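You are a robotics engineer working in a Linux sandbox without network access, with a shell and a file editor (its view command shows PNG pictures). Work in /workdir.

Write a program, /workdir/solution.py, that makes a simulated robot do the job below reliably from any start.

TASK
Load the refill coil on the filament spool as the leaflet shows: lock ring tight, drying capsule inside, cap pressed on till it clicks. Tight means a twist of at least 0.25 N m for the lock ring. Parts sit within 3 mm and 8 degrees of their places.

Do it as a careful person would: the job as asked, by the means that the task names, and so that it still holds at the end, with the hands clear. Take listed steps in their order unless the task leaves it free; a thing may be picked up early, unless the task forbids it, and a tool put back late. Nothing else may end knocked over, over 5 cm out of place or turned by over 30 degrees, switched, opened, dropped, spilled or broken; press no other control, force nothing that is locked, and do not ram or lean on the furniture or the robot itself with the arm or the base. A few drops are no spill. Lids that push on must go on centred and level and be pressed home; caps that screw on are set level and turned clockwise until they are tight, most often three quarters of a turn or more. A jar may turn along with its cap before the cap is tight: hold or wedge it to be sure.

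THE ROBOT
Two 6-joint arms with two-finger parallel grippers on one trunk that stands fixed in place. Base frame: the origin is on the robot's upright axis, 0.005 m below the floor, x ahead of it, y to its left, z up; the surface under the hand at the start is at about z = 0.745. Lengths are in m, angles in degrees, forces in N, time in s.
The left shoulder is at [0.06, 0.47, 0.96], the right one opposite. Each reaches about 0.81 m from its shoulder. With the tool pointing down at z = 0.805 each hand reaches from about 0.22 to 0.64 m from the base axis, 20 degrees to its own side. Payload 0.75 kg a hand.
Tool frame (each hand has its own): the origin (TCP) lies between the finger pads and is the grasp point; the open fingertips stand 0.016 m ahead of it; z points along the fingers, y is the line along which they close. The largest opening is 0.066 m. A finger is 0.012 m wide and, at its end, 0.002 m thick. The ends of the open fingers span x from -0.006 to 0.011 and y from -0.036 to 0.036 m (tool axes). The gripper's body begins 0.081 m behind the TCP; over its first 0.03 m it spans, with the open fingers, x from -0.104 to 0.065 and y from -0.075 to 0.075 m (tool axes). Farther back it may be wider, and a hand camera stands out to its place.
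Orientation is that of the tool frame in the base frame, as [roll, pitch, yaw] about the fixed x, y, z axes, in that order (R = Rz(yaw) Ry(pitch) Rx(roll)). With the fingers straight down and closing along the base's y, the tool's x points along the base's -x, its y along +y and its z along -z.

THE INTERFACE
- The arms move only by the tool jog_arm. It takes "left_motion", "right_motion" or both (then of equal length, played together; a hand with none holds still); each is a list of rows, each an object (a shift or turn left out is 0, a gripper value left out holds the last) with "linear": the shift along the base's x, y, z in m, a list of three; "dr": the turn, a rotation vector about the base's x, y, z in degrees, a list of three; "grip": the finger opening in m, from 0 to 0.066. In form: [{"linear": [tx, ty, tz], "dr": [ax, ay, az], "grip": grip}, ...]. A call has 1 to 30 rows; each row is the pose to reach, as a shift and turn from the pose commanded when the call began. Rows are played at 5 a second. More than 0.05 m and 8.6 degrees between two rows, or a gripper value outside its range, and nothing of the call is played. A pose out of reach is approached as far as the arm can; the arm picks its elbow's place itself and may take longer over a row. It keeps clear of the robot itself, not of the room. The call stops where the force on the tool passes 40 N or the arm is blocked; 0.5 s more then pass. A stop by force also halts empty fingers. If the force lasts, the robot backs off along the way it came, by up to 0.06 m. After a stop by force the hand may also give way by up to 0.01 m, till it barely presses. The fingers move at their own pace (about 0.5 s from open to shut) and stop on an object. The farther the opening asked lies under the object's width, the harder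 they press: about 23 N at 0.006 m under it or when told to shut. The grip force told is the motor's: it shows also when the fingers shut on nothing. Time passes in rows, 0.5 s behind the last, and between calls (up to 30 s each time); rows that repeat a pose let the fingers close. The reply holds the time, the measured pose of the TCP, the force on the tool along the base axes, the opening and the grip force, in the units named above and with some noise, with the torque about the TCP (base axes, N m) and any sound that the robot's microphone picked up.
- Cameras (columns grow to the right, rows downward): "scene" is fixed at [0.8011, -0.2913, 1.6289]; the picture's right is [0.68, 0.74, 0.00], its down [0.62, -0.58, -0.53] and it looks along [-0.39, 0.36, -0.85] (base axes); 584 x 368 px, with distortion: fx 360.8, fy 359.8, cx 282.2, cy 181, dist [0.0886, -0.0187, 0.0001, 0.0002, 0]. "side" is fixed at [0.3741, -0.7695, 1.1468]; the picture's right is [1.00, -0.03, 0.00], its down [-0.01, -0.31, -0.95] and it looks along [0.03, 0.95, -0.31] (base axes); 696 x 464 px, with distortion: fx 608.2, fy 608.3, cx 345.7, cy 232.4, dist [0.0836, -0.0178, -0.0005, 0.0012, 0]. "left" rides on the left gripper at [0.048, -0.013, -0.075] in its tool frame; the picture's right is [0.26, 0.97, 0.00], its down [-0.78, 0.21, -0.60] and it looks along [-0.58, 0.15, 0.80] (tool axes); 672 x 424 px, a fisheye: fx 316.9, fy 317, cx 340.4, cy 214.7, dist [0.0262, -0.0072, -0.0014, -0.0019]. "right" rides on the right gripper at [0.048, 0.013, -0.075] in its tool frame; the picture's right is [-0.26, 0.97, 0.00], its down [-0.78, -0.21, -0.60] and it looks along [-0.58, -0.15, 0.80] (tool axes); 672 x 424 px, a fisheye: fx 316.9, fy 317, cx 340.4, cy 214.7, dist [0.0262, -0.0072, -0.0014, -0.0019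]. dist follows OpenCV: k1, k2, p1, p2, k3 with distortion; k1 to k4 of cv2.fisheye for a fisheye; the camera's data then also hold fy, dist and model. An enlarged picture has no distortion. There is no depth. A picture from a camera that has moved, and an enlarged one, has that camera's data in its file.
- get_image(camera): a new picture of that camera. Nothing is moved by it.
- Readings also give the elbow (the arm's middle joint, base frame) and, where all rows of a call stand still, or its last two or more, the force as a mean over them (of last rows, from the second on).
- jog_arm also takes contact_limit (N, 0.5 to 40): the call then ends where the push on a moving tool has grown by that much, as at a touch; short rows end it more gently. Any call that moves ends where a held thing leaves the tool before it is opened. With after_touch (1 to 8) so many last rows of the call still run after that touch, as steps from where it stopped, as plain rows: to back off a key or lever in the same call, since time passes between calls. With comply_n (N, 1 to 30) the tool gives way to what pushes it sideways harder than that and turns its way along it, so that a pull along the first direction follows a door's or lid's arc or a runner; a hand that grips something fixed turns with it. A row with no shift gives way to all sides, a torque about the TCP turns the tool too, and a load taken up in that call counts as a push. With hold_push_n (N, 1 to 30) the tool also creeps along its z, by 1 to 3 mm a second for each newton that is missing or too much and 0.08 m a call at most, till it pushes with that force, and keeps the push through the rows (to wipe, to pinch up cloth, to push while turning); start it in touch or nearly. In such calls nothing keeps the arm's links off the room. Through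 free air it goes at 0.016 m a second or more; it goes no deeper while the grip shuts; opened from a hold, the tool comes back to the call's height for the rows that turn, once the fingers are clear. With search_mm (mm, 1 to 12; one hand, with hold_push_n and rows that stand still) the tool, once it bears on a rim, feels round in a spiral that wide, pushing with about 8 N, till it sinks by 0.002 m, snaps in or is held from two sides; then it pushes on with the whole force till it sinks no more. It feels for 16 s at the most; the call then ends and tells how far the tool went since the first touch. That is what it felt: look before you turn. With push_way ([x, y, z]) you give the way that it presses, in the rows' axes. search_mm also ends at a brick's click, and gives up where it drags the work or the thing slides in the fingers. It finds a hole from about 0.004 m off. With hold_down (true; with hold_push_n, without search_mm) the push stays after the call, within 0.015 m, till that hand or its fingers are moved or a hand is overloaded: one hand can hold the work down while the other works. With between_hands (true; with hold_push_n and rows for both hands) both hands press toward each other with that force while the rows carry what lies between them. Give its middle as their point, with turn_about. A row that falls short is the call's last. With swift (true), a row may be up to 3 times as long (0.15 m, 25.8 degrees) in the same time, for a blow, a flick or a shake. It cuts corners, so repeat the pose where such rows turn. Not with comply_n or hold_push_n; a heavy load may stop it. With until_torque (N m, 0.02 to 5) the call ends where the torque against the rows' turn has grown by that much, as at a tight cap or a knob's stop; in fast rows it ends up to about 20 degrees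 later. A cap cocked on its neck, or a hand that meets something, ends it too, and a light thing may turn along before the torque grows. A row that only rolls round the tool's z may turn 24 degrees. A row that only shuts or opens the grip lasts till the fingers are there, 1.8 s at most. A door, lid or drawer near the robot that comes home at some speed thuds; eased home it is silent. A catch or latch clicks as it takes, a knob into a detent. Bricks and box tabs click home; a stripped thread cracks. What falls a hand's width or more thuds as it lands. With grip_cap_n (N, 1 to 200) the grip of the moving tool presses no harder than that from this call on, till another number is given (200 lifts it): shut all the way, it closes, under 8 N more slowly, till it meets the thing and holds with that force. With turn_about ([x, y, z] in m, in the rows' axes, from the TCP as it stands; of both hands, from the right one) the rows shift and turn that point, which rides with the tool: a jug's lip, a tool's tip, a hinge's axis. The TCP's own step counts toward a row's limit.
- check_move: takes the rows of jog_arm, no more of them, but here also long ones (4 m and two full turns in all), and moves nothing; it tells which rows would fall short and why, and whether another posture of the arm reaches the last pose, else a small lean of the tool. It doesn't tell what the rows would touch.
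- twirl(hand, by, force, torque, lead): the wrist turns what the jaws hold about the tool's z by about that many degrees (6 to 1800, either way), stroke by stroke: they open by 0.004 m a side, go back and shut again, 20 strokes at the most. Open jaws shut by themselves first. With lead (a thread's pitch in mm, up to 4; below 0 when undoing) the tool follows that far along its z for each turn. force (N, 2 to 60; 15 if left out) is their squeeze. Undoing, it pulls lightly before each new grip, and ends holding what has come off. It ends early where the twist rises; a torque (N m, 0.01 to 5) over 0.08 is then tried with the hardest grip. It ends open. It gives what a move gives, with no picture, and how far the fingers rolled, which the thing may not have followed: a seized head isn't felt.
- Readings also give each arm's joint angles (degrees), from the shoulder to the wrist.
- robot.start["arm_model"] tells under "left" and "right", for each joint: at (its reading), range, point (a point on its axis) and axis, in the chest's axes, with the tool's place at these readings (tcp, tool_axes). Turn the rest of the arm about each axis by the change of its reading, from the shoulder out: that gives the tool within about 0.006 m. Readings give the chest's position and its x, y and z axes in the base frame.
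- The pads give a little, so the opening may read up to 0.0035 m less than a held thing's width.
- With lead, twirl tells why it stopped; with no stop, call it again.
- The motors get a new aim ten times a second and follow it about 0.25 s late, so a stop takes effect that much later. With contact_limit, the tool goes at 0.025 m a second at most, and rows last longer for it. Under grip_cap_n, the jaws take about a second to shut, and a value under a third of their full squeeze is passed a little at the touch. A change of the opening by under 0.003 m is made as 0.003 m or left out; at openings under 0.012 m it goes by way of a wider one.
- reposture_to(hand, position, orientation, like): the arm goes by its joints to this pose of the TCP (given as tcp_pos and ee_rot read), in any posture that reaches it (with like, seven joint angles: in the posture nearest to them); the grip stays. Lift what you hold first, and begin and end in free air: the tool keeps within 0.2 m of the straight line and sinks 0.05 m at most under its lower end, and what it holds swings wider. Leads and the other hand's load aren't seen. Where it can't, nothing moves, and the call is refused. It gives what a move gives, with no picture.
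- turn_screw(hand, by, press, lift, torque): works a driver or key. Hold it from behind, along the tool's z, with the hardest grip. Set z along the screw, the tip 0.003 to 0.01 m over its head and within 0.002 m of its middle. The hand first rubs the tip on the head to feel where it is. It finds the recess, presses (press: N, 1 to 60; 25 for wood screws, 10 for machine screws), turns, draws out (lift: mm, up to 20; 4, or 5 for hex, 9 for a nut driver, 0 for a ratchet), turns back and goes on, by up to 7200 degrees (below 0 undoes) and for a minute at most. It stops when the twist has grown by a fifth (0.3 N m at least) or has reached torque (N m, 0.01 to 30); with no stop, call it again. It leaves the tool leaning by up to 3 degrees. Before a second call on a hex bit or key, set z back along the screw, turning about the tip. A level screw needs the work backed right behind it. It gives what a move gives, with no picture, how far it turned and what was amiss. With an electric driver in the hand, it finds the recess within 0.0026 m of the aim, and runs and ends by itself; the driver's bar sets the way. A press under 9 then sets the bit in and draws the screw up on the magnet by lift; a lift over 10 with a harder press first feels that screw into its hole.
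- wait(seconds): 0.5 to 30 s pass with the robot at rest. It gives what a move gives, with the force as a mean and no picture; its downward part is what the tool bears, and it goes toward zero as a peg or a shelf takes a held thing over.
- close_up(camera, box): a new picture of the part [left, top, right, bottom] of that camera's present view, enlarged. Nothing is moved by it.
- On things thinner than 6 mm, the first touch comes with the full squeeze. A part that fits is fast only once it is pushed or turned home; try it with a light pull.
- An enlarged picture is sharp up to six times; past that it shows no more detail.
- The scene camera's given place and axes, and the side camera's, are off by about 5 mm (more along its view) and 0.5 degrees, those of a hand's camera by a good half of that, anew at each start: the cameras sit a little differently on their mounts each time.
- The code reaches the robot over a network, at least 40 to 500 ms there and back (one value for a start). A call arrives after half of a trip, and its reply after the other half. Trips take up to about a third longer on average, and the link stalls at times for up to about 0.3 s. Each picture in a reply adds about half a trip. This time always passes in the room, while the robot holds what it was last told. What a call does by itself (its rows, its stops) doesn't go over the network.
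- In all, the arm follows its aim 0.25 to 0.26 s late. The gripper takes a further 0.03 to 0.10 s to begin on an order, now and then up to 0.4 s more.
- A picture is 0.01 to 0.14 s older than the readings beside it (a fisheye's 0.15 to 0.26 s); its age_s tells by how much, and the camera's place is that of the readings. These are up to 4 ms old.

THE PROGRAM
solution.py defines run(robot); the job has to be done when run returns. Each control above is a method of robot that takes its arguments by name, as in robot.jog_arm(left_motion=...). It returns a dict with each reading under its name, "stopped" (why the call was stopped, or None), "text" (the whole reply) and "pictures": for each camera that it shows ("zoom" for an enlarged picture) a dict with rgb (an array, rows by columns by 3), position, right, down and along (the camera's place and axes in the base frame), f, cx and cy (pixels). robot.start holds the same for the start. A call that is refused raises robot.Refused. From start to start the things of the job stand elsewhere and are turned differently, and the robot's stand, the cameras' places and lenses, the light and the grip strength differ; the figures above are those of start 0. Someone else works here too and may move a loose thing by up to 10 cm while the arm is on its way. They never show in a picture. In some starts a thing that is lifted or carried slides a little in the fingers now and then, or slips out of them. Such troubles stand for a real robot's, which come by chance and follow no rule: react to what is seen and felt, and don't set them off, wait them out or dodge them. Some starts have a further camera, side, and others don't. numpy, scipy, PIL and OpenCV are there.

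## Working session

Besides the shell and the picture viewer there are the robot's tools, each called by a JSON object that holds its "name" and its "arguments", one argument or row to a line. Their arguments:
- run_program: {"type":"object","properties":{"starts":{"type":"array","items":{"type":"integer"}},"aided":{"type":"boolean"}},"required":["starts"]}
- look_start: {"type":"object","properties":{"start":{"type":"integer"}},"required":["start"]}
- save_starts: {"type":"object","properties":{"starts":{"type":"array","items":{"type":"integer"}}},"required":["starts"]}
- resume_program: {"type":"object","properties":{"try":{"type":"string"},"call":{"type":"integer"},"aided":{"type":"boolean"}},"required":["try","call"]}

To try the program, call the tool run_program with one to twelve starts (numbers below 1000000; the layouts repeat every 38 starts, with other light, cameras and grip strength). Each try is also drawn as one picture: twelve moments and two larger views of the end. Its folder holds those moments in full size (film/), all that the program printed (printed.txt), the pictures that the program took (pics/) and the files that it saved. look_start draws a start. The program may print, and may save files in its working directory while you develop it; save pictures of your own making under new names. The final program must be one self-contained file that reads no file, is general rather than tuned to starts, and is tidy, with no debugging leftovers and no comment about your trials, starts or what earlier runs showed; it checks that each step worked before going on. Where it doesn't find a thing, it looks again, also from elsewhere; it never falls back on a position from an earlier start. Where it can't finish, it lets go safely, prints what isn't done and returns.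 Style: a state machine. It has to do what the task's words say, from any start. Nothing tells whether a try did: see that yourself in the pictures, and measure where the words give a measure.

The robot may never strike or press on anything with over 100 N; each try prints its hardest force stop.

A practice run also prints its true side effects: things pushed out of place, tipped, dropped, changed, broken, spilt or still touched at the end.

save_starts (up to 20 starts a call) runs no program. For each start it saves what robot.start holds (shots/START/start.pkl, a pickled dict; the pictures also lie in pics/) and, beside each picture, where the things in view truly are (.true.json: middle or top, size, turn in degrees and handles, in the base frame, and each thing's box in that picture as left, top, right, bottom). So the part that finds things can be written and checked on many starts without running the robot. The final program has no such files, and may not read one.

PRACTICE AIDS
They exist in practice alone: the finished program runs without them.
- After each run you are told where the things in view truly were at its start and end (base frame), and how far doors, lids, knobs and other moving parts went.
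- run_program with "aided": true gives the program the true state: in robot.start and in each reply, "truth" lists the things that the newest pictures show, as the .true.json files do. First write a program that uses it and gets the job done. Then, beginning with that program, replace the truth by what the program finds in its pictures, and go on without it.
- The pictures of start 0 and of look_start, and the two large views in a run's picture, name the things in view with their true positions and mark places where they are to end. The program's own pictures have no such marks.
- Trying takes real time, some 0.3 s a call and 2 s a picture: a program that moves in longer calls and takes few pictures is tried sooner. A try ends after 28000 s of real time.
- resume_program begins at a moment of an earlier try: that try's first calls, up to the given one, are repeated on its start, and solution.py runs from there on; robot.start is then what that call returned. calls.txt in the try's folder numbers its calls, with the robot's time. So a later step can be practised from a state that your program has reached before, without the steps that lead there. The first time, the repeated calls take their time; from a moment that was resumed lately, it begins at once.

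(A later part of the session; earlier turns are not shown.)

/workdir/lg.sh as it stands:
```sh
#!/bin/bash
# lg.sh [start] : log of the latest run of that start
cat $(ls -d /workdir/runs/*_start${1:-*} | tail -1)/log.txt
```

```bash
cd /workdir && for s in 93 94 98 92 100 87; do echo "--- $s"; ./lg.sh $s | grep -E "SETBACK|rocked|!!|OFF|STOPOVER" | cut -c1-170; done; ./lg.sh 93 | grep -E "twist|## " | cut -c1-150 | awk '/twist/{c++} {print}' | tail -75 | head -50
```

```text
--- 93
 75 == refill coil left cost 3.63 tilt 26.658 [-31.27  49.86  69.8  -14.44  35.89 -14.63] from [558.69  72.67 740.54] [ 0. -0.  1.] STOPOVER [421.14  56.61 741.36] [0. 0.
154    OFF refill coil [ 0.74  0.21 -0.54] 0.073
192    OFF spool flange [0.53 0.46 0.15] 0.505
484    OFF lock ring [-0.54  0.18  1.  ] 0.565
525    OFF drying capsule [ 1.15  0.5  -1.08] 0.036
555    rocked 3.164 [-4.57 -3.13  0.14]
569    !! 1075.1 right None ['heard: snap']
573    OFF stem cap [ 0.    0.   -0.23] 0.061
--- 94
 88 == refill coil left cost 3.114 tilt 23.27 [-46.92  50.57  67.19  15.38  42.22  14.86] from [550.65  73.03 741.24] [-0.  0.  1.] STOPOVER [356.14 108.94 738.26] [0. 0.
160    rocked 4.546 [-2.62 -2.73  2.48]
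164    rocked 0.208 [-2.93 -1.77 -2.87]
171    OFF refill coil [ 0.7   0.78 -0.76] 0.063
209    OFF spool flange [0.8  0.63 0.21] 0.488
235    rocked 12.229 [-2.83 -2.45  0.91]
498    OFF lock ring [-0.64 -0.01  0.92] 0.679
539    OFF drying capsule [ 0.73  0.29 -0.72] 0.163
581    !! 988.9 right None ['heard: snap']
585    OFF stem cap [ 0.    0.   -0.33] 0.056
--- 98
 90 #### SETBACK the refill coil is not where it was
143    OFF refill coil [-0.25  1.   -0.61] 0.115
160    !! 248.0 right stopped in row 9 (right hand): the held thing left the tool; the commanded pose is now the measured one ['stopped in row 9 (right hand): the held th
160 #### SETBACK the right arm stopped: stopped in row 9 (right hand): the held thing left the tool; the commanded pose is now the measured one
216    OFF spool flange [ 0.32  0.98 -0.18] 0.018
242    rocked 10.52 [-1.25 -0.95  0.31]
518    OFF lock ring [-0.16 -0.58  0.84] 0.621
559    OFF drying capsule [ 1.04  0.73 -1.1 ] 0.08
601    !! 1034.8 right None ['heard: snap']
605    OFF stem cap [ 0.    0.   -0.37] 0.021
--- 92
112    OFF refill coil [ 0.44 -1.06 -0.26] 0.091
152    OFF spool flange [0.87 0.35 0.24] 0.555
444    OFF lock ring [-0.55  0.06  0.93] 0.515
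485    OFF drying capsule [-0.05  0.42 -0.83] 0.156
536    !! 955.6 right None ['heard: snap']
540    OFF stem cap [ 0.    0.   -0.02] 0.065
--- 100
 89 == refill coil left cost 3.391 tilt 26.658 [-47.97  47.74  73.15  20.18  36.8    0.46] from [538.72  80.69 744.26] [0.   0.01 1.  ] STOPOVER [427.25  61.55 747.85] [0
181    OFF refill coil [ 0.51  0.01 -0.31] 0.18
220    OFF spool flange [0.8  0.23 0.36] 0.648
512    OFF lock ring [-0.69  0.29  1.02] 0.834
553    OFF drying capsule [ 1.46  0.73 -1.07] 0.171
596    !! 1023.2 right None ['heard: snap']
600    OFF stem cap [ 0.    0.   -0.26] 0.011
--- 87
104    rocked 0.03 [-5.42  5.44 -0.89]
111    OFF refill coil [ 0.98 -1.11 -0.41] 0.147
152    OFF spool flange [0.72 0.54 0.58] 0.5
456    OFF lock ring [-0.75 -0.72  1.  ] 0.738
497    OFF drying capsule [ 0.27  0.85 -0.81] 0.208
527    rocked 2.841 [-5.43 -4.51  0.74]
541    !! 989.7 right None ['heard: snap']
545    OFF stem cap [ 0.   0.  -0.3] 0.12
408    twist 72 0.041 F [-6.66 -4.27  8.76] miss [-0.81 -1.08 -1.28] 52.8 [101.0, -126.0, -116.0]
409    twist 80 0.06 F [-5.82 -4.33  7.75] miss [-1.01 -1.03 -1.34] 52.8 [93.0, -126.0, -116.0]
410    twist 88 0.077 F [-8.96 -6.    9.79] miss [-0.75 -0.94 -1.49] 52.8 [85.0, -126.0, -116.0]
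411    twist 96 -0.014 F [-7.88 -5.36  9.35] miss [-0.8  -0.9  -1.69] 52.8 [77.0, -126.0, -116.0]
412    twist 100 0.056 F [-7.92 -5.51  8.42] miss [-0.87 -0.89 -1.72] 52.8 [73.0, -126.0, -116.0]
412 ## regrip
421 ## screw
423    twist 8 0.058 F [4.96 2.58 4.07] miss [-0.33 -0.79 -0.23] 52.4 [66.0, -126.0, -116.0]
424    twist 16 0.039 F [4.16 2.58 3.51] miss [-0.56 -0.99 -0.36] 52.4 [58.0, -126.0, -116.0]
425    twist 24 0.028 F [4.08 2.71 4.31] miss [-0.86 -0.93 -0.51] 52.4 [49.0, -126.0, -116.0]
426    twist 32 0.006 F [4.11 2.52 3.99] miss [-1.36 -0.44 -0.45] 52.4 [41.0, -126.0, -116.0]
427    twist 40 0.035 F [4.63 2.99 3.93] miss [-1.5  -0.35 -0.57] 52.4 [34.0, -126.0, -116.0]
428    twist 48 0.058 F [2.44 1.7  2.92] miss [-1.55 -0.31 -0.79] 52.4 [25.0, -126.0, -116.0]
429    twist 56 0.036 F [-7.3  -4.89 11.14] miss [-1.3  -0.12 -1.16] 52.4 [17.0, -126.0, -116.0]
430    twist 64 0.027 F [-6.13 -3.71  8.96] miss [-1.49  0.17 -1.16] 52.4 [9.0, -126.0, -116.0]
431    twist 72 0.078 F [-6.99 -4.36  9.23] miss [-1.58  0.37 -1.04] 52.4 [1.0, -126.0, -116.0]
432    twist 80 0.058 F [-6.38 -4.39  7.58] miss [-1.6   0.66 -1.17] 52.4 [-8.0, -126.0, -116.0]
433    twist 88 0.078 F [-6.23 -4.41  7.42] miss [-1.53  0.92 -1.54] 52.4 [-16.0, -126.0, -116.0]
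434    twist 96 0.09 F [-7.02 -4.72  7.88] miss [-1.46  1.26 -1.75] 52.4 [-24.0, -126.0, -116.0]
434 ## regrip
443 ## screw
445    twist 8 0.035 F [6.52 3.55 3.04] miss [-0.23 -0.87  0.01] 51.2 [-32.0, -127.0, -116.0]
446    twist 16 0.015 F [7.1  3.88 3.34] miss [-0.42 -0.92 -0.06] 51.2 [-40.0, -127.0, -116.0]
447    twist 24 0.047 F [4.5  2.27 3.77] miss [-0.66 -0.79 -0.23] 51.2 [-48.0, -127.0, -116.0]
448    twist 32 0.059 F [4.07 2.33 3.58] miss [-0.89 -1.08 -0.51] 51.2 [-56.0, -127.0, -116.0]
449    twist 40 0.059 F [5.28 3.08 4.2 ] miss [-1.1  -1.04 -0.58] 51.2 [-63.0, -127.0, -116.0]
450    twist 48 0.028 F [3.4  1.77 3.44] miss [-1.33 -0.57 -0.67] 51.2 [-72.0, -127.0, -116.0]
451    twist 56 0.062 F [-7.88 -5.25 10.06] miss [-1.21 -0.41 -0.95] 51.2 [-80.0, -127.0, -116.0]
452    twist 64 0.051 F [-6.27 -4.    9.08] miss [-1.38 -0.29 -1.04] 51.2 [-87.0, -127.0, -116.0]
453    twist 72 0.011 F [-8.21 -5.53  9.57] miss [-1.39  0.01 -1.18] 51.2 [-96.0, -127.0, -116.0]
454    twist 80 0.059 F [-6.86 -4.56  9.27] miss [-1.22  0.13 -1.15] 51.2 [-104.0, -127.0, -116.0]
455    twist 88 0.089 F [-7.5  -5.11  9.12] miss [-1.22  0.41 -1.26] 51.2 [-112.0, -127.0, -116.0]
456    twist 96 0.056 F [-6.72 -5.01  7.34] miss [-1.02  0.47 -1.31] 51.2 [-121.0, -127.0, -116.0]
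457    twist 98 0.076 F [-8.3  -5.47  8.36] miss [-0.9   0.49 -1.37] 51.2 [-122.0, -127.0, -116.0]
457 ## regrip
466 ## screw
468    twist 8 0.043 F [4.98 2.73 3.86] miss [-0.3  -0.88 -0.43] 52.0 [-129.0, -127.0, -116.0]
469    twist 16 0.024 F [4.5  2.5  3.89] miss [-0.69 -0.96 -0.48] 52.0 [-137.0, -127.0, -116.0]
470    twist 24 0.034 F [4.62 2.21 3.79] miss [-1.41 -1.07 -0.51] 52.0 [-144.0, -127.0, -116.0]
471    twist 32 0.014 F [4.15 3.   3.73] miss [-1.73 -0.96 -0.59] 52.0 [-153.0, -127.0, -116.0]
472    twist 40 0.015 F [4.39 2.85 2.89] miss [-1.67 -0.85 -0.67] 52.0 [-161.0, -127.0, -116.0]
473    twist 48 0.026 F [3.76 2.37 3.54] miss [-1.92 -0.74 -0.71] 52.0 [-169.0, -127.0, -116.0]
474    twist 56 -0.006 F [-5.34 -3.05  9.35] miss [-1.65 -0.57 -1.07] 52.0 [-177.0, -127.0, -116.0]
475    twist 64 0.015 F [-7.26 -5.03  9.42] miss [-1.72 -0.33 -1.28] 52.0 [176.0, -127.0, -116.0]
476    twist 72 0.083 F [-4.73 -2.81  7.83] miss [-1.43 -0.03 -1.52] 52.0 [169.0, -127.0, -116.0]
477    twist 80 0.139 F [-4.64 -3.85  7.1 ] miss [-0.89  0.11 -1.4 ] 51.6 [164.0, -127.0, -116.0]
478    twist 88 0.468 F [-3.16 -3.5   6.63] miss [-0.89  0.16 -1.69] 51.2 [159.0, -128.0, -117.0]
479    twist 90 0.706 F [-3.8  -3.63 11.1 ] miss [-0.2   0.14 -2.25] 51.2 [158.0, -128.0, -117.0]
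479 ## release
482 ## inspect
```

```bash
cd /workdir && ./lg.sh 93 | grep -E "^ *[0-9]+ +f[0-9]+ (stem|stack)|## |twist" | awk '{ if ($0 ~ /twist/) {n=split($0,a,"[][]"); print $1, "tw", $3, $4, a[n-1]} else if ($0 ~ /##/) print $1,$3; else print $1,$3,$NF}' | head -120 | tr '\n' ';' | cut -c1-4000
```

```text
0 survey;8 stack -96.0;9 stack -96.0;9 calibrate;54 stack -96.0;55 stack -96.0;56 stack -96.0;59 next_part;59 locate;60 stack -96.0;75 plan;75 sight;78 stack -96.0;79 stem -96.0;80 stack -96.0;81 stack -96.0;81 approach;83 grip;89 draw_in;89 lift;92 carry;94 set_down;104 locate;106 stack -96.0;121 plan;121 sight;123 stack -96.0;124 stem -96.0;125 stack -96.0;126 stack -96.0;126 approach;128 grip;134 draw_in;134 lift;137 carry;140 stack -96.0;140 insert;149 release;152 inspect;154 stem -97.0;154 next_part;154 plan;154 sight;156 stack -97.0;157 stem -97.0;158 stack -97.0;159 stack -97.0;159 approach;161 grip;167 draw_in;167 lift;169 carry;172 stack -97.0;172 insert;187 release;190 inspect;192 stem -97.0;192 next_part;192 plan;192 sight;194 stack -97.0;195 stem -97.0;196 stack -97.0;197 stack -97.0;197 approach;199 grip;205 draw_in;205 lift;207 carry;210 stem -97.0;211 stack -97.0;211 insert;220 screw;222 tw 8 0.049 -173.0, -96.0, -38.0;223 tw 16 0.059 180.0, -96.0, -38.0;224 tw 24 0.047 171.0, -96.0, -38.0;225 tw 32 0.067 163.0, -96.0, -38.0;226 tw 40 0.057 155.0, -96.0, -38.0;227 tw 46 0.118 149.0, -96.0, -38.0;227 regrip;231 stem -96.0;235 stem -96.0;237 screw;239 tw 8 0.063 142.0, -97.0, -38.0;240 tw 16 0.043 133.0, -97.0, -39.0;241 tw 24 0.059 125.0, -97.0, -39.0;242 tw 32 0.033 118.0, -97.0, -39.0;243 tw 40 0.035 110.0, -97.0, -39.0;244 tw 48 0.04 102.0, -97.0, -39.0;245 tw 56 0.022 94.0, -97.0, -39.0;246 tw 64 0.009 86.0, -97.0, -39.0;247 tw 72 0.031 79.0, -97.0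, -39.0;248 tw 80 0.041 70.0, -97.0, -39.0;249 tw 88 0.05 62.0, -97.0, -39.0;250 tw 96 0.028 54.0, -97.0, -39.0;251 tw 98 0.051 52.0, -97.0, -39.0;251 regrip;255 stem -97.0;258 stem -97.0;260 screw;262 tw 8 0.021 45.0, -97.0, -39.0;263 tw 16 0.044 37.0, -97.0, -39.0;264 tw 24 0.025 29.0, -97.0, -39.0;265 tw 32 0.045 21.0, -97.0, -39.0;266 tw 40 0.007 13.0, -97.0, -39.0;267 tw 48 -0.001 5.0, -97.0, -39.0;268 tw 56 0.022 -3.0, -97.0, -39.0;269 tw 64 0.013 -11.0, -97.0, -39.0;270 tw 72 0.061 -19.0, -97.0, -39.0;271 tw 80 0.069 -27.0, -97.0, -39.0;272 tw 88 0.038 -35.0, -97.0, -39.0;273 tw 96 0.077 -43.0, -97.0, -39.0;274 tw 98 0.017 -45.0, -97.0, -39.0;274 regrip;278 stem -97.0;282 stem -97.0;284 screw;286 tw 8 0.018 -53.0, -98.0, -39.0;287 tw 16 0.03 -61.0, -98.0, -39.0;288 tw 24 0.039 -69.0, -98.0, -39.0;
```

```bash
cd /workdir && ./lg.sh 93 | grep -E "twist" | awk '{n=split($0,a,"[][]"); print $1, $3, $4, a[2], a[n-1]}' | awk '$1>=288 && $1<=410' | tr -s ' ' | tr '\n' ';' | cut -c1-5000;  ./lg.sh 93 | grep -E "f[0-9]+ lock ring" | cut -c1-160 | awk 'NR%2==0' | tail -14
```

```text
288 24 0.039 7.3 4.54 2.64 -69.0, -98.0, -39.0;289 32 0.031 5.95 3.63 2.26 -77.0, -98.0, -39.0;290 40 0.033 5.63 3.89 2.9 -85.0, -98.0, -39.0;291 48 0.025 5.6 3.21 1.76 -93.0, -98.0, -39.0;292 56 0.033 -3.3 -1.64 10.37 -101.0, -98.0, -39.0;293 64 0.034 -6.91 -4.16 9. -109.0, -98.0, -39.0;294 72 0.041 -4.52 -2.97 6.62 -117.0, -98.0, -39.0;295 80 0.031 -4.99 -2.99 7.11 -126.0, -98.0, -39.0;296 88 0.04 -5.09 -3.29 6.92 -134.0, -98.0, -39.0;297 96 0.09 -5.99 -3.78 7.09 -142.0, -98.0, -39.0;298 98 0.07 -1.66 -1.03 6.11 -143.0, -98.0, -39.0;309 8 0.023 6.35 3.02 3.21 -152.0, -98.0, -40.0;310 16 0.104 5.54 2.28 3.78 -160.0, -98.0, -40.0;311 24 0.026 4.13 2.38 3.49 -168.0, -98.0, -40.0;312 32 0.048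 1.63 0.79 4.22 -176.0, -98.0, -40.0;313 40 0.028 1.38 0.86 1.22 176.0, -98.0, -40.0;314 48 0.039 1.23 0.27 1.8 168.0, -98.0, -40.0;315 56 0.014 -9.77 -6.19 11.35 160.0, -98.0, -40.0;316 64 0.053 -10.86 -7.37 10.34 152.0, -98.0, -40.0;317 72 0.053 -10.67 -6.89 10.34 144.0, -98.0, -40.0;318 80 0.082 -10.66 -7.36 10.31 136.0, -98.0, -40.0;319 88 0.051 -9.51 -6.61 9.36 128.0, -98.0, -40.0;320 96 0.08 -10.59 -7.19 8.81 120.0, -98.0, -40.0;331 8 0.002 10.04 5.52 1.91 112.0, -99.0, -41.0;332 16 -0.015 6.98 4.14 2.49 104.0, -99.0, -41.0;333 24 0.026 8.8 5.11 2.17 96.0, -99.0, -41.0;334 32 0.038 7.65 4.79 2.58 88.0, -99.0, -41.0;335 40 0.04 5.82 3.45 2.16 80.0, -99.0, -41.0;336 48 0.042 7.97 4.81 1.9 72.0, -99.0, -41.0;337 56 0.036 -6.91 -4.41 9.36 65.0, -99.0, -41.0;338 64 0.106 -4.66 -3.55 8.84 57.0, -99.0, -41.0;339 72 0.053 -5.6 -4.04 7.67 48.0, -99.0, -41.0;340 80 0.073 -4.78 -3.44 8.11 41.0, -99.0, -41.0;341 88 0.053 -4.7 -3.32 6.7 33.0, -99.0, -41.0;342 96 0.06 -5.55 -4.63 7.9 25.0, -99.0, -41.0;343 100 0.053 -4.36 -3.45 6.62 21.0, -99.0, -41.0;355 8 0.063 6.91 4.19 3.07 13.0, -99.0, -41.0;356 16 0.086 4.27 2.78 3.75 6.0, -99.0, -41.0;357 24 0.06 5.37 0.97 0.74 -20.0, -123.0, -112.0;358 32 0.045 2.91 -0.41 1.51 -28.0, -124.0, -113.0;359 40 0.081 6.61 2.09 1.74 -36.0, -123.0, -112.0;360 48 -0.043 2.94 -0.22 0.56 -44.0, -124.0, -114.0;361 56 -0.052 -2.79 -4.39 3.8 -52.0, -123.0, -112.0;362 64 0.015 -3.88 -5.06 2.54 -59.0, -123.0, -112.0;363 72 0.008 -7.04 -6.35 4.57 -67.0, -125.0, -114.0;364 80 0.02 -3.8 -4.23 3.24 -75.0, -124.0, -114.0;365 88 0.044 -7.28 -6.05 4.53 -83.0, -126.0, -116.0;366 96 0.05 -6.87 -6.54 3.55 -91.0, -126.0, -115.0;367 98 0.019 -6.68 -5.68 4.46 -92.0, -126.0, -115.0;378 8 0.04 8.31 4.8 2.57 -100.0, -126.0, -115.0;379 16 0.069 7.94 4.72 2.11 -109.0, -126.0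, -115.0;380 24 0.021 8.13 4.67 2.91 -116.0, -126.0, -115.0;381 32 0.023 7.64 4.64 2.56 -125.0, -126.0, -115.0;382 40 0.027 4.46 2.77 1.87 -132.0, -126.0, -115.0;383 48 0.018 7.58 4.81 2.42 -140.0, -126.0, -115.0;384 56 0.079 -6.49 -4.55 9.26 -148.0, -126.0, -115.0;385 64 0.029 -7.47 -4.42 9.52 -156.0, -126.0, -115.0;386 72 0.038 -4.15 -3.21 6.64 -164.0, -126.0, -115.0;387 80 0.046 -5.75 -4.04 7.74 -171.0, -126.0, -115.0;388 88 0.057 -4.33 -3.15 6.73 -180.0, -126.0, -115.0;389 96 0.031 -5.64 -4.57 7.41 173.0, -126.0, -115.0;400 8 -0.01 5.7 2.95 3. 165.0, -126.0, -116.0;401 16 -0.001 5.92 3.72 3.06 157.0, -126.0, -116.0;402 24 0.0 6.1 3.83 2.75 150.0, -126.0, -116.0;403 32 0.042 6.13 3.45 3.33 141.0, -126.0, -116.0;404 40 0.003 5.72 3.75 3.12 133.0, -126.0, -116.0;405 48 0.022 7.53 4.61 2.23 125.0, -126.0, -116.0;406 56 0.025 -8.34 -5.43 9.96 118.0, -126.0, -116.0;407 64 0.043 -6.8 -4.79 9.05 109.0, -126.0, -116.0;408 72 0.041 -6.66 -4.27 8.76 101.0, -126.0, -116.0;409 80 0.06 -5.82 -4.33 7.75 93.0, -126.0, -116.0;410 88 0.077 -8.96 -6. 9.79 85.0, -126.0, -116.0;
203   f100 lock ring sup 0.78 n 342 col 0.82 err 0.08 p [ 0.09 -0.09  0.11] lean [-0.36 -0.06] T [0.429, -0.182, 0.748] 0 -155.0
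209   f102 lock ring sup 0.78 n 289 col 0.95 err 0.11 p [-0.11 -0.1   0.52] lean [ 0.28 -0.16] T [0.57, -0.153, 0.853] 0 -165.0
230   f106 lock ring sup 0.75 n 277 col 0.93 err 0.09 p [-0.09  0.22  0.26] lean [-0.48  0.24] T [0.571, -0.152, 0.817] 0 149.0
254   f110 lock ring sup 0.66 n 241 col 0.85 err 0.08 p [-1.61  0.49  1.91] lean [ 0.76 -0.39] T [0.571, -0.153, 0.817] 0 53.0
277   f114 lock ring sup 0.68 n 232 col 0.92 err 0.10 p [ 0.77  0.35 -0.72] lean [-0.15  0.36] T [0.57, -0.153, 0.816] 0 -45.0
301   f118 lock ring sup 0.67 n 228 col 0.84 err 0.08 p [-0.32  0.31  1.06] lean [ 0.59 -0.51] T [0.57, -0.154, 0.815] 0 -143.0
323   f122 lock ring sup 0.66 n 221 col 0.86 err 0.08 p [0.35 1.35 0.52] lean [ 0.16 -0.61] T [0.57, -0.154, 0.814] 0 119.0
346   f126 lock ring sup 0.73 n 238 col 0.76 err 0.08 p [-1.47  1.17  1.59] lean [ 0.46 -0.45] T [0.569, -0.155, 0.813] 0 21.0
370   f130 lock ring sup 0.66 n 208 col 0.73 err 0.08 p [-0.33  0.65  6.71] lean [ 0.47 -0.41] T [0.569, -0.159, 0.813] 0 -93.0
392   f134 lock ring sup 0.64 n 205 col 0.80 err 0.08 p [-2.05  1.37  1.66] lean [ 0.5  -0.31] T [0.568, -0.159, 0.812] 0 173.0
415   f138 lock ring sup 0.68 n 216 col 0.77 err 0.08 p [-1.8   2.01  1.94] lean [ 0.5  -0.25] T [0.567, -0.159, 0.811] 0 73.0
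437   f142 lock ring sup 0.64 n 207 col 0.79 err 0.08 p [0.36 0.41 0.52] lean [ 0.34 -0.24] T [0.567, -0.159, 0.81] 0 -24.0
460   f146 lock ring sup 0.66 n 202 col 0.78 err 0.08 p [-0.18  0.75  0.5 ] lean [ 0.33 -0.29] T [0.567, -0.159, 0.809] 0 -122.0
483   f150 lock ring sup 0.58 n 198 col 0.87 err 0.11 p [-2.19  1.69  2.57] lean [ 0.56 -0.05] T [0.566, -0.159, 0.809] 0 158.0
```

{"name": "run_program", "arguments": {
  "starts": [114,115,116,117,118,119,120,121,122,123,124,125],
  "aided": true
}}

```text
start 114: the program ran to its end; ended at 857 s after 532 calls; force stops 0; side effects: none; picture: runs/029_start114/film.png
truly, at the start (base frame, m): refill coil middle [0.446, 0.358, 0.759], turned -12.0 degrees; spool flange middle [0.541, -0.153, 0.751], turned -71.0 degrees; drying capsule middle [0.34, 0.167, 0.773], turned -85.0 degrees; lock ring middle [0.345, 0.047, 0.746], turned -85.0 degrees; stem cap middle [0.325, -0.138, 0.752], turned -12.0 degrees; work board middle [0.439, 0.065, 0.742], turned -85.0 degrees; spool half middle [0.484, 0.068, 0.781], turned -85.0 degrees; spool leaflet middle [0.771, 0.15, 0.863], turned -77.0 degrees
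truly, at the end (base frame, m): refill coil middle [0.482, 0.069, 0.763], turned -61.0 degrees; spool flange middle [0.482, 0.068, 0.788], turned -82.0 degrees; drying capsule middle [0.482, 0.068, 0.803], turned -86.0 degrees; lock ring middle [0.482, 0.069, 0.807], turned -92.0 degrees; stem cap middle [0.482, 0.069, 0.829], turned -2.0 degrees
The lock ring took a twist of 0.46 N m.
The spool is loaded.

start 115: the program ran to its end; ended at 939 s after 579 calls; force stops 0; side effects: none; picture: runs/029_start115/film.png
truly, at the start (base frame, m): refill coil middle [0.533, 0.284, 0.767], turned -119.0 degrees; spool flange middle [0.634, -0.142, 0.758], turned 116.0 degrees; drying capsule middle [0.467, 0.133, 0.78], turned 36.0 degrees; lock ring middle [0.451, 0.062, 0.753], turned -87.0 degrees; stem cap middle [0.38, 0.048, 0.76], turned -6.0 degrees; work board middle [0.545, 0.077, 0.749], turned -87.0 degrees; spool half middle [0.59, 0.08, 0.789], turned -87.0 degrees
truly, at the end (base frame, m): refill coil middle [0.586, 0.082, 0.771], turned -148.0 degrees; spool flange middle [0.587, 0.082, 0.795], turned 172.0 degrees; drying capsule middle [0.587, 0.082, 0.81], turned 44.0 degrees; lock ring middle [0.586, 0.083, 0.814], turned -143.0 degrees; stem cap middle [0.586, 0.083, 0.837], turned -7.0 degrees
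The lock ring took a twist of 0.47 N m.
The spool is loaded.

start 116: the program ran to its end; ended at 862 s after 521 calls; force stops 0; side effects: none; picture: runs/029_start116/film.png
truly, at the start (base frame, m): refill coil middle [0.506, 0.224, 0.766], turned -136.0 degrees; spool flange middle [0.488, -0.272, 0.758], turned 161.0 degrees; drying capsule middle [0.405, 0.065, 0.78], turned -75.0 degrees; lock ring middle [0.349, -0.092, 0.753], turned 93.0 degrees; stem cap middle [0.301, 0.08, 0.759], turned 127.0 degrees; spool half middle [0.496, -0.052, 0.788], turned -95.0 degrees; work board middle [0.451, -0.049, 0.749], turned -95.0 degrees
truly, at the end (base frame, m): refill coil middle [0.491, -0.058, 0.77], turned -126.0 degrees; spool flange middle [0.491, -0.057, 0.795], turned 180.0 degrees; drying capsule middle [0.491, -0.057, 0.81], turned -86.0 degrees; lock ring middle [0.491, -0.057, 0.814], turned 76.0 degrees; stem cap middle [0.491, -0.057, 0.836], turned 128.0 degrees
The lock ring took a twist of 0.47 N m.
The spool is loaded.

start 117: the program ran to its end; ended at 1045 s after 568 calls; force stops 0; side effects: none; picture: runs/029_start117/film.png
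truly, at the start (base frame, m): refill coil middle [0.562, 0.298, 0.772], turned -121.0 degrees; spool flange middle [0.583, -0.166, 0.764], turned -75.0 degrees; drying capsule middle [0.438, -0.019, 0.786], turned 53.0 degrees; lock ring middle [0.434, 0.047, 0.759], turned -94.0 degrees; stem cap middle [0.391, 0.186, 0.765], turned -51.0 degrees; work board middle [0.529, 0.05, 0.755], turned -94.0 degrees; spool half middle [0.574, 0.047, 0.794], turned -94.0 degrees
truly, at the end (base frame, m): refill coil middle [0.566, 0.051, 0.776], turned -164.0 degrees; spool flange middle [0.566, 0.05, 0.801], turned -20.0 degrees; drying capsule middle [0.567, 0.05, 0.816], turned 62.0 degrees; lock ring middle [0.566, 0.05, 0.82], turned -115.0 degrees; stem cap middle [0.566, 0.05, 0.842], turned -81.0 degrees
The lock ring took a twist of 0.46 N m.
The spool is loaded.

start 118: the program ran to its end; ended at 896 s after 565 calls; force stops 0; side effects: none; picture: runs/029_start118/film.png
truly, at the start (base frame, m): refill coil middle [0.406, 0.282, 0.764], turned -49.0 degrees; spool flange middle [0.546, -0.184, 0.755], turned -32.0 degrees; drying capsule middle [0.391, 0.087, 0.777], turned -52.0 degrees; lock ring middle [0.36, 0.015, 0.75], turned -86.0 degrees; stem cap middle [0.273, 0.032, 0.754], turned 107.0 degrees; work board middle [0.454, 0.031, 0.746], turned -86.0 degrees; spool half middle [0.499, 0.034, 0.785], turned -86.0 degrees
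truly, at the end (base frame, m): refill coil middle [0.491, 0.037, 0.768], turned -56.0 degrees; spool flange middle [0.491, 0.036, 0.792], turned 13.0 degrees; drying capsule middle [0.492, 0.036, 0.807], turned -57.0 degrees; lock ring middle [0.491, 0.037, 0.811], turned -105.0 degrees; stem cap middle [0.491, 0.037, 0.834], turned 38.0 degrees
grip: the refill coil is not where it was
The lock ring took a twist of 0.47 N m.
The spool is loaded.

start 119: the program ran to its end; ended at 951 s after 579 calls; force stops 0; side effects: none; picture: runs/029_start119/film.png
truly, at the start (base frame, m): refill coil middle [0.375, 0.356, 0.776], turned -171.0 degrees; spool flange middle [0.438, -0.091, 0.767], turned 95.0 degrees; drying capsule middle [0.341, 0.181, 0.789], turned 129.0 degrees; lock ring middle [0.381, 0.065, 0.762], turned -90.0 degrees; stem cap middle [0.283, 0.186, 0.769], turned -95.0 degrees; work board middle [0.446, 0.135, 0.758], turned -83.0 degrees; spool half middle [0.491, 0.141, 0.797], turned -83.0 degrees
truly, at the end (base frame, m): refill coil middle [0.489, 0.142, 0.78], turned 157.0 degrees; spool flange middle [0.489, 0.142, 0.804], turned 113.0 degrees; drying capsule middle [0.489, 0.141, 0.819], turned 128.0 degrees; lock ring middle [0.489, 0.142, 0.823], turned -127.0 degrees; stem cap middle [0.489, 0.142, 0.846], turned -86.0 degrees; spool half middle [0.489, 0.142, 0.797], turned -85.0 degrees; work board middle [0.447, 0.135, 0.758], turned -83.0 degrees
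lift: the left arm stopped: stopped in row 6 (left hand): the held thing left the tool; the commanded pose is now the measured one
The lock ring took a twist of 0.58 N m.
grip: the stem cap is not where it was
The spool is loaded.

start 120: the program ran to its end; ended at 1158 s after 584 calls; force stops 0; side effects: none; picture: runs/029_start120/film.png
truly, at the start (base frame, m): refill coil middle [0.448, 0.245, 0.768], turned -89.0 degrees; spool flange middle [0.444, -0.246, 0.759], turned -8.0 degrees; drying capsule middle [0.359, -0.06, 0.781], turned 152.0 degrees; lock ring middle [0.36, 0.035, 0.754], turned 4.0 degrees; stem cap middle [0.296, -0.111, 0.761], turned 55.0 degrees; work board middle [0.44, -0.015, 0.75], turned -87.0 degrees; spool half middle [0.485, -0.012, 0.79], turned -87.0 degrees
truly, at the end (base frame, m): refill coil middle [0.48, -0.003, 0.772], turned -133.0 degrees; spool flange middle [0.481, -0.003, 0.796], turned 32.0 degrees; drying capsule middle [0.481, -0.004, 0.811], turned 162.0 degrees; lock ring middle [0.48, -0.004, 0.815], turned 5.0 degrees; stem cap middle [0.48, -0.004, 0.838], turned 74.0 degrees
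lift: the left arm stopped: stopped in row 5 (left hand): the held thing left the tool; the commanded pose is now the measured one
The lock ring took a twist of 0.59 N m.
The spool is loaded.

start 121: the program ran to its end; ended at 1022 s after 538 calls; force stops 0; side effects: none; picture: runs/029_start121/film.png
truly, at the start (base frame, m): refill coil middle [0.434, 0.28, 0.77], turned 45.0 degrees; spool flange middle [0.463, -0.166, 0.761], turned -93.0 degrees; drying capsule middle [0.358, 0.044, 0.783], turned 153.0 degrees; lock ring middle [0.327, -0.017, 0.756], turned -75.0 degrees; stem cap middle [0.332, -0.147, 0.763], turned 101.0 degrees; spool half middle [0.474, 0.029, 0.792], turned -93.0 degrees; work board middle [0.429, 0.031, 0.752], turned -93.0 degrees; spool leaflet middle [0.778, 0.037, 0.874], turned -95.0 degrees
truly, at the end (base frame, m): refill coil middle [0.47, 0.025, 0.774], turned 24.0 degrees; spool flange middle [0.471, 0.024, 0.798], turned -57.0 degrees; drying capsule middle [0.471, 0.025, 0.813], turned 146.0 degrees; lock ring middle [0.471, 0.024, 0.817], turned -103.0 degrees; stem cap middle [0.471, 0.024, 0.84], turned 106.0 degrees
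The lock ring took a twist of 0.50 N m.
The spool is loaded.

start 122: the program ran to its end; ended at 1107 s after 594 calls; force stops 0; side effects: none; picture: runs/029_start122/film.png
truly, at the start (base frame, m): refill coil middle [0.629, 0.2, 0.771], turned 179.0 degrees; spool flange middle [0.587, -0.239, 0.762], turned -119.0 degrees; drying capsule middle [0.476, 0.114, 0.784], turned -96.0 degrees; lock ring middle [0.475, 0.042, 0.757], turned 66.0 degrees; stem cap middle [0.452, 0.177, 0.764], turned 115.0 degrees; work board middle [0.554, -0.004, 0.753], turned -96.0 degrees; spool half middle [0.599, -0.009, 0.792], turned -96.0 degrees
truly, at the end (base frame, m): refill coil middle [0.593, -0.021, 0.775], turned 179.0 degrees; spool flange middle [0.593, -0.021, 0.799], turned -165.0 degrees; drying capsule middle [0.593, -0.02, 0.814], turned -114.0 degrees; lock ring middle [0.593, -0.021, 0.818], turned 54.0 degrees; stem cap middle [0.593, -0.021, 0.841], turned -175.0 degrees
The lock ring took a twist of 0.46 N m.
The spool is loaded.

start 123: the program ran to its end; ended at 921 s after 577 calls; force stops 0; side effects: none; picture: runs/029_start123/film.png
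truly, at the start (base frame, m): refill coil middle [0.524, 0.28, 0.765], turned 25.0 degrees; spool flange middle [0.621, -0.201, 0.757], turned 156.0 degrees; drying capsule middle [0.446, 0.131, 0.779], turned -88.0 degrees; lock ring middle [0.457, 0.04, 0.752], turned -28.0 degrees; stem cap middle [0.459, -0.183, 0.758], turned -56.0 degrees; work board middle [0.539, 0.024, 0.748], turned -88.0 degrees; spool half middle [0.584, 0.026, 0.787], turned -88.0 degrees
truly, at the end (base frame, m): refill coil middle [0.571, 0.03, 0.769], turned 35.0 degrees; spool flange middle [0.572, 0.03, 0.794], turned -160.0 degrees; drying capsule middle [0.572, 0.029, 0.809], turned -112.0 degrees; lock ring middle [0.571, 0.03, 0.813], turned -71.0 degrees; stem cap middle [0.571, 0.03, 0.836], turned 34.0 degrees
The lock ring took a twist of 0.46 N m.
The spool is loaded.

start 124: the program ran to its end; ended at 976 s after 615 calls; force stops 0; side effects: none; picture: runs/029_start124/film.png
truly, at the start (base frame, m): refill coil middle [0.47, 0.3, 0.764], turned -32.0 degrees; spool flange middle [0.514, -0.137, 0.756], turned -87.0 degrees; drying capsule middle [0.362, 0.159, 0.778], turned -87.0 degrees; lock ring middle [0.372, -0.006, 0.751], turned 35.0 degrees; stem cap middle [0.333, -0.085, 0.757], turned -31.0 degrees; work board middle [0.458, 0.055, 0.747], turned -87.0 degrees; spool half middle [0.503, 0.057, 0.786], turned -87.0 degrees
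truly, at the end (base frame, m): refill coil middle [0.497, 0.064, 0.768], turned -55.0 degrees; spool flange middle [0.496, 0.064, 0.793], turned -54.0 degrees; drying capsule middle [0.497, 0.063, 0.808], turned -96.0 degrees; lock ring middle [0.496, 0.063, 0.812], turned 12.0 degrees; stem cap middle [0.496, 0.063, 0.834], turned -16.0 degrees
The lock ring took a twist of 0.51 N m.
grip: the stem cap is not where it was
The spool is loaded.

start 125: the program ran to its end; ended at 1099 s after 664 calls; force stops 0; side effects: none; picture: runs/029_start125/film.png
truly, at the start (base frame, m): refill coil middle [0.591, 0.153, 0.766], turned 43.0 degrees; spool flange middle [0.607, -0.262, 0.758], turned 80.0 degrees; drying capsule middle [0.439, 0.051, 0.78], turned -85.0 degrees; lock ring middle [0.444, -0.069, 0.753], turned -85.0 degrees; stem cap middle [0.372, -0.236, 0.756], turned -103.0 degrees; work board middle [0.538, -0.051, 0.749], turned -85.0 degrees; spool half middle [0.582, -0.048, 0.788], turned -85.0 degrees
truly, at the end (base frame, m): refill coil middle [0.566, -0.059, 0.77], turned 6.0 degrees; spool flange middle [0.566, -0.06, 0.795], turned 112.0 degrees; drying capsule middle [0.566, -0.06, 0.81], turned -96.0 degrees; lock ring middle [0.566, -0.06, 0.814], turned -70.0 degrees; stem cap middle [0.566, -0.06, 0.836], turned 169.0 degrees
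lift: the left arm stopped: stopped in row 7 (left hand): the held thing left the tool; the commanded pose is now the measured one
regrip: something keeps the fingers from the lock ring
The lock ring took a twist of 0.46 N m.
inspect: the drying capsule is not where it was
The spool is loaded.
```

```bash
cd /workdir && ./lg.sh 125 | grep -n -B12 -A6 "SETBACK something" | cut -c1-190; ./lg.sh 125 | grep -B8 -A14 "SETBACK the drying" | cut -c1-190
```

```text
285-299    twist 32 0.066 F [3.72 2.2  4.13] miss [-1.25 -1.14 -0.73] 52.6 [-8.0, -86.0, 119.0]
286-300    twist 40 0.022 F [3.41 2.59 4.49] miss [-1.31 -1.15 -0.61] 52.6 [-16.0, -86.0, 119.0]
287-301    twist 48 0.042 F [-4.48 -4.34  6.06] miss [-1.25 -1.12 -0.73] 52.6 [-24.0, -86.0, 119.0]
288-302    twist 56 0.094 F [-4.75 -4.19  5.15] miss [-1.37 -1.   -0.9 ] 52.6 [-32.0, -86.0, 119.0]
289-303    twist 64 0.118 F [-3.49 -3.66  4.98] miss [-1.45 -0.83 -1.11] 52.6 [-40.0, -86.0, 119.0]
290-304    twist 72 0.121 F [-3.33 -3.89  5.08] miss [-1.33 -0.7  -1.21] 52.6 [-48.0, -86.0, 119.0]
291-305    twist 80 0.098 F [-5.09 -5.71  5.4 ] miss [-1.19 -0.5  -1.39] 52.6 [-56.0, -86.0, 119.0]
292-305 ## regrip
293-308   f120 lock ring sup 0.75 n 237 col 0.50 err 0.09 p [ 0.07  0.35 -0.05] lean [ 0.   -0.22] T [0.58, -0.05, 0.82] 0 -56.0
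294-309   f121 stem sup 0.67 n 186 col 0.97 err 0.22 p [-1.5  -0.22 -0.75] lean [ 0.02 -0.  ] T [0.58, -0.05, 0.788] 0 -86.0
295-311   f122 lock ring sup 0.72 n 254 col 0.68 err 0.08 p [ 0.1  -1.45  1.3 ] lean [0.32 0.75] T [0.58, -0.05, 0.82] 0 -56.0
296-312   f123 stem sup 0.69 n 199 col 0.96 err 0.20 p [ 0.69 -0.77  0.85] lean [0.01 0.05] T [0.58, -0.05, 0.788] 0 -86.0
297:314 #### SETBACK something keeps the fingers from the lock ring
298-314 ## recover
299-317 ## locate
300-320   f124 stack sup 0.69 n 844 col 0.72 err 0.10 p [-1.25  0.84  0.01] lean [ 0.14 -0.  ] T [0.58, -0.05, 0.788] 0 -86.0
301-326   f125 search lock ring sup 0.98 n 157 col 0.99 err 3.04 p [584.09 -51.86 812.95] lean [-0.06 -0.45] T [0.58, -0.05, 0.82] 0 -56.0
302-326   f126 search lock ring sup 0.96 n 255 col 0.99 err 1.34 p [583.94 -50.66 812.79] lean [0.19 0.04] T [0.58, -0.05, 0.82] 0 -56.0
303-326   f127 search lock ring sup 0.95 n 231 col 0.95 err 1.17 p [585.56 -52.85 811.97] lean [ 0.07 -0.28] T [0.58, -0.05, 0.82] 0 -56.0
569    h 24 miss [-0.72 -1.3   0.28] F [0.96 0.51 1.44] w 16.4
570    h 19 miss [-0.41 -1.42  2.03] F [-1.39 -1.39  1.3 ] w 16.4
571    h 14 miss [-0.19 -1.5   3.45] F [-1.35 -1.24  1.84] w 16.4
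572    h 9 miss [-0.12 -0.98  4.4 ] F [-0.39 -0.22  1.75] w 16.4
573   f186 drying capsule sup 0.82 n 106 col 0.68 err 0.20 p [2.67 1.99 0.09] lean [-2.33 -1.94] T [0.568, -0.06, 0.824] 2 -102.0
573 ## release
576 ## inspect
577   f187 drying capsule sup 0.34 n 99 col 0.51 err 0.40 p [-0.29  0.76  1.64] lean [-2.31 -1.55] T [0.568, -0.059, 0.81] 0 -100.0
577 #### SETBACK the drying capsule is not where it was
577 ## recover
580 ## locate
583   f188 stack sup 0.81 n 1011 col 0.85 err 0.10 p [-0.8  -1.03 -0.01] lean [0.17 0.03] T [0.568, -0.06, 0.788] 0 -93.0
587   f189 search drying capsule sup 0.46 n 48 col 0.45 err 7.08 p [ 214.95 -431.01  772.14] lean [-32.75 -40.6 ] T [0.568, -0.059, 0.81] 0 -100.0
590   f190 search drying capsule sup 0.35 n 41 col 0.36 err 5.94 p [419.05  62.69 774.36] lean [ 35.49 -28.57] T [0.568, -0.059, 0.81] 0 -100.0
590   f191 search drying capsule sup 0.25 n 42 col 0.04 err 5.58 p [417.25  70.27 760.9 ] lean [ 34.21 -42.58] T [0.568, -0.059, 0.81] 0 -100.0
590   f192 search drying capsule sup 0.32 n 50 col 0.03 err 7.00 p [423.99  59.3  742.32] lean [ 43.12 -33.11] T [0.568, -0.059, 0.81] 0 -100.0
593   f193 search drying capsule sup 0.69 n 31 col 1.00 err 6.65 p [572.57 -60.71 776.14] lean [-0.91 -0.5 ] T [0.568, -0.059, 0.81] 0 -100.0
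593   f194 search drying capsule sup 0.71 n 47 col 1.00 err 5.87 p [573.88 -65.28 773.68] lean [ 0.   -0.23] T [0.568, -0.059, 0.81] 0 -100.0
593   f195 search drying capsule sup 0.88 n 60 col 1.00 err 5.59 p [572.82 -61.22 774.7 ] lean [ 0.41 -0.47] T [0.568, -0.059, 0.81] 0 -100.0
594   f196 search stem cap sup 0.94 n 110 col 0.92 err 3.71 p [ 380.35 -241.19  737.96] lean [-18.48  -1.9 ] T [0.371, -0.236, 0.756] 19 -103.0
594 ## plan
594 == drying capsule right cost 0.022 tilt 30.0 [37.82 49.84 57.13  3.17 43.14 -4.82] from [572.82 -61.22 774.7 ] [ 0.01 -0.01  1.  ]
594 ## sight
```

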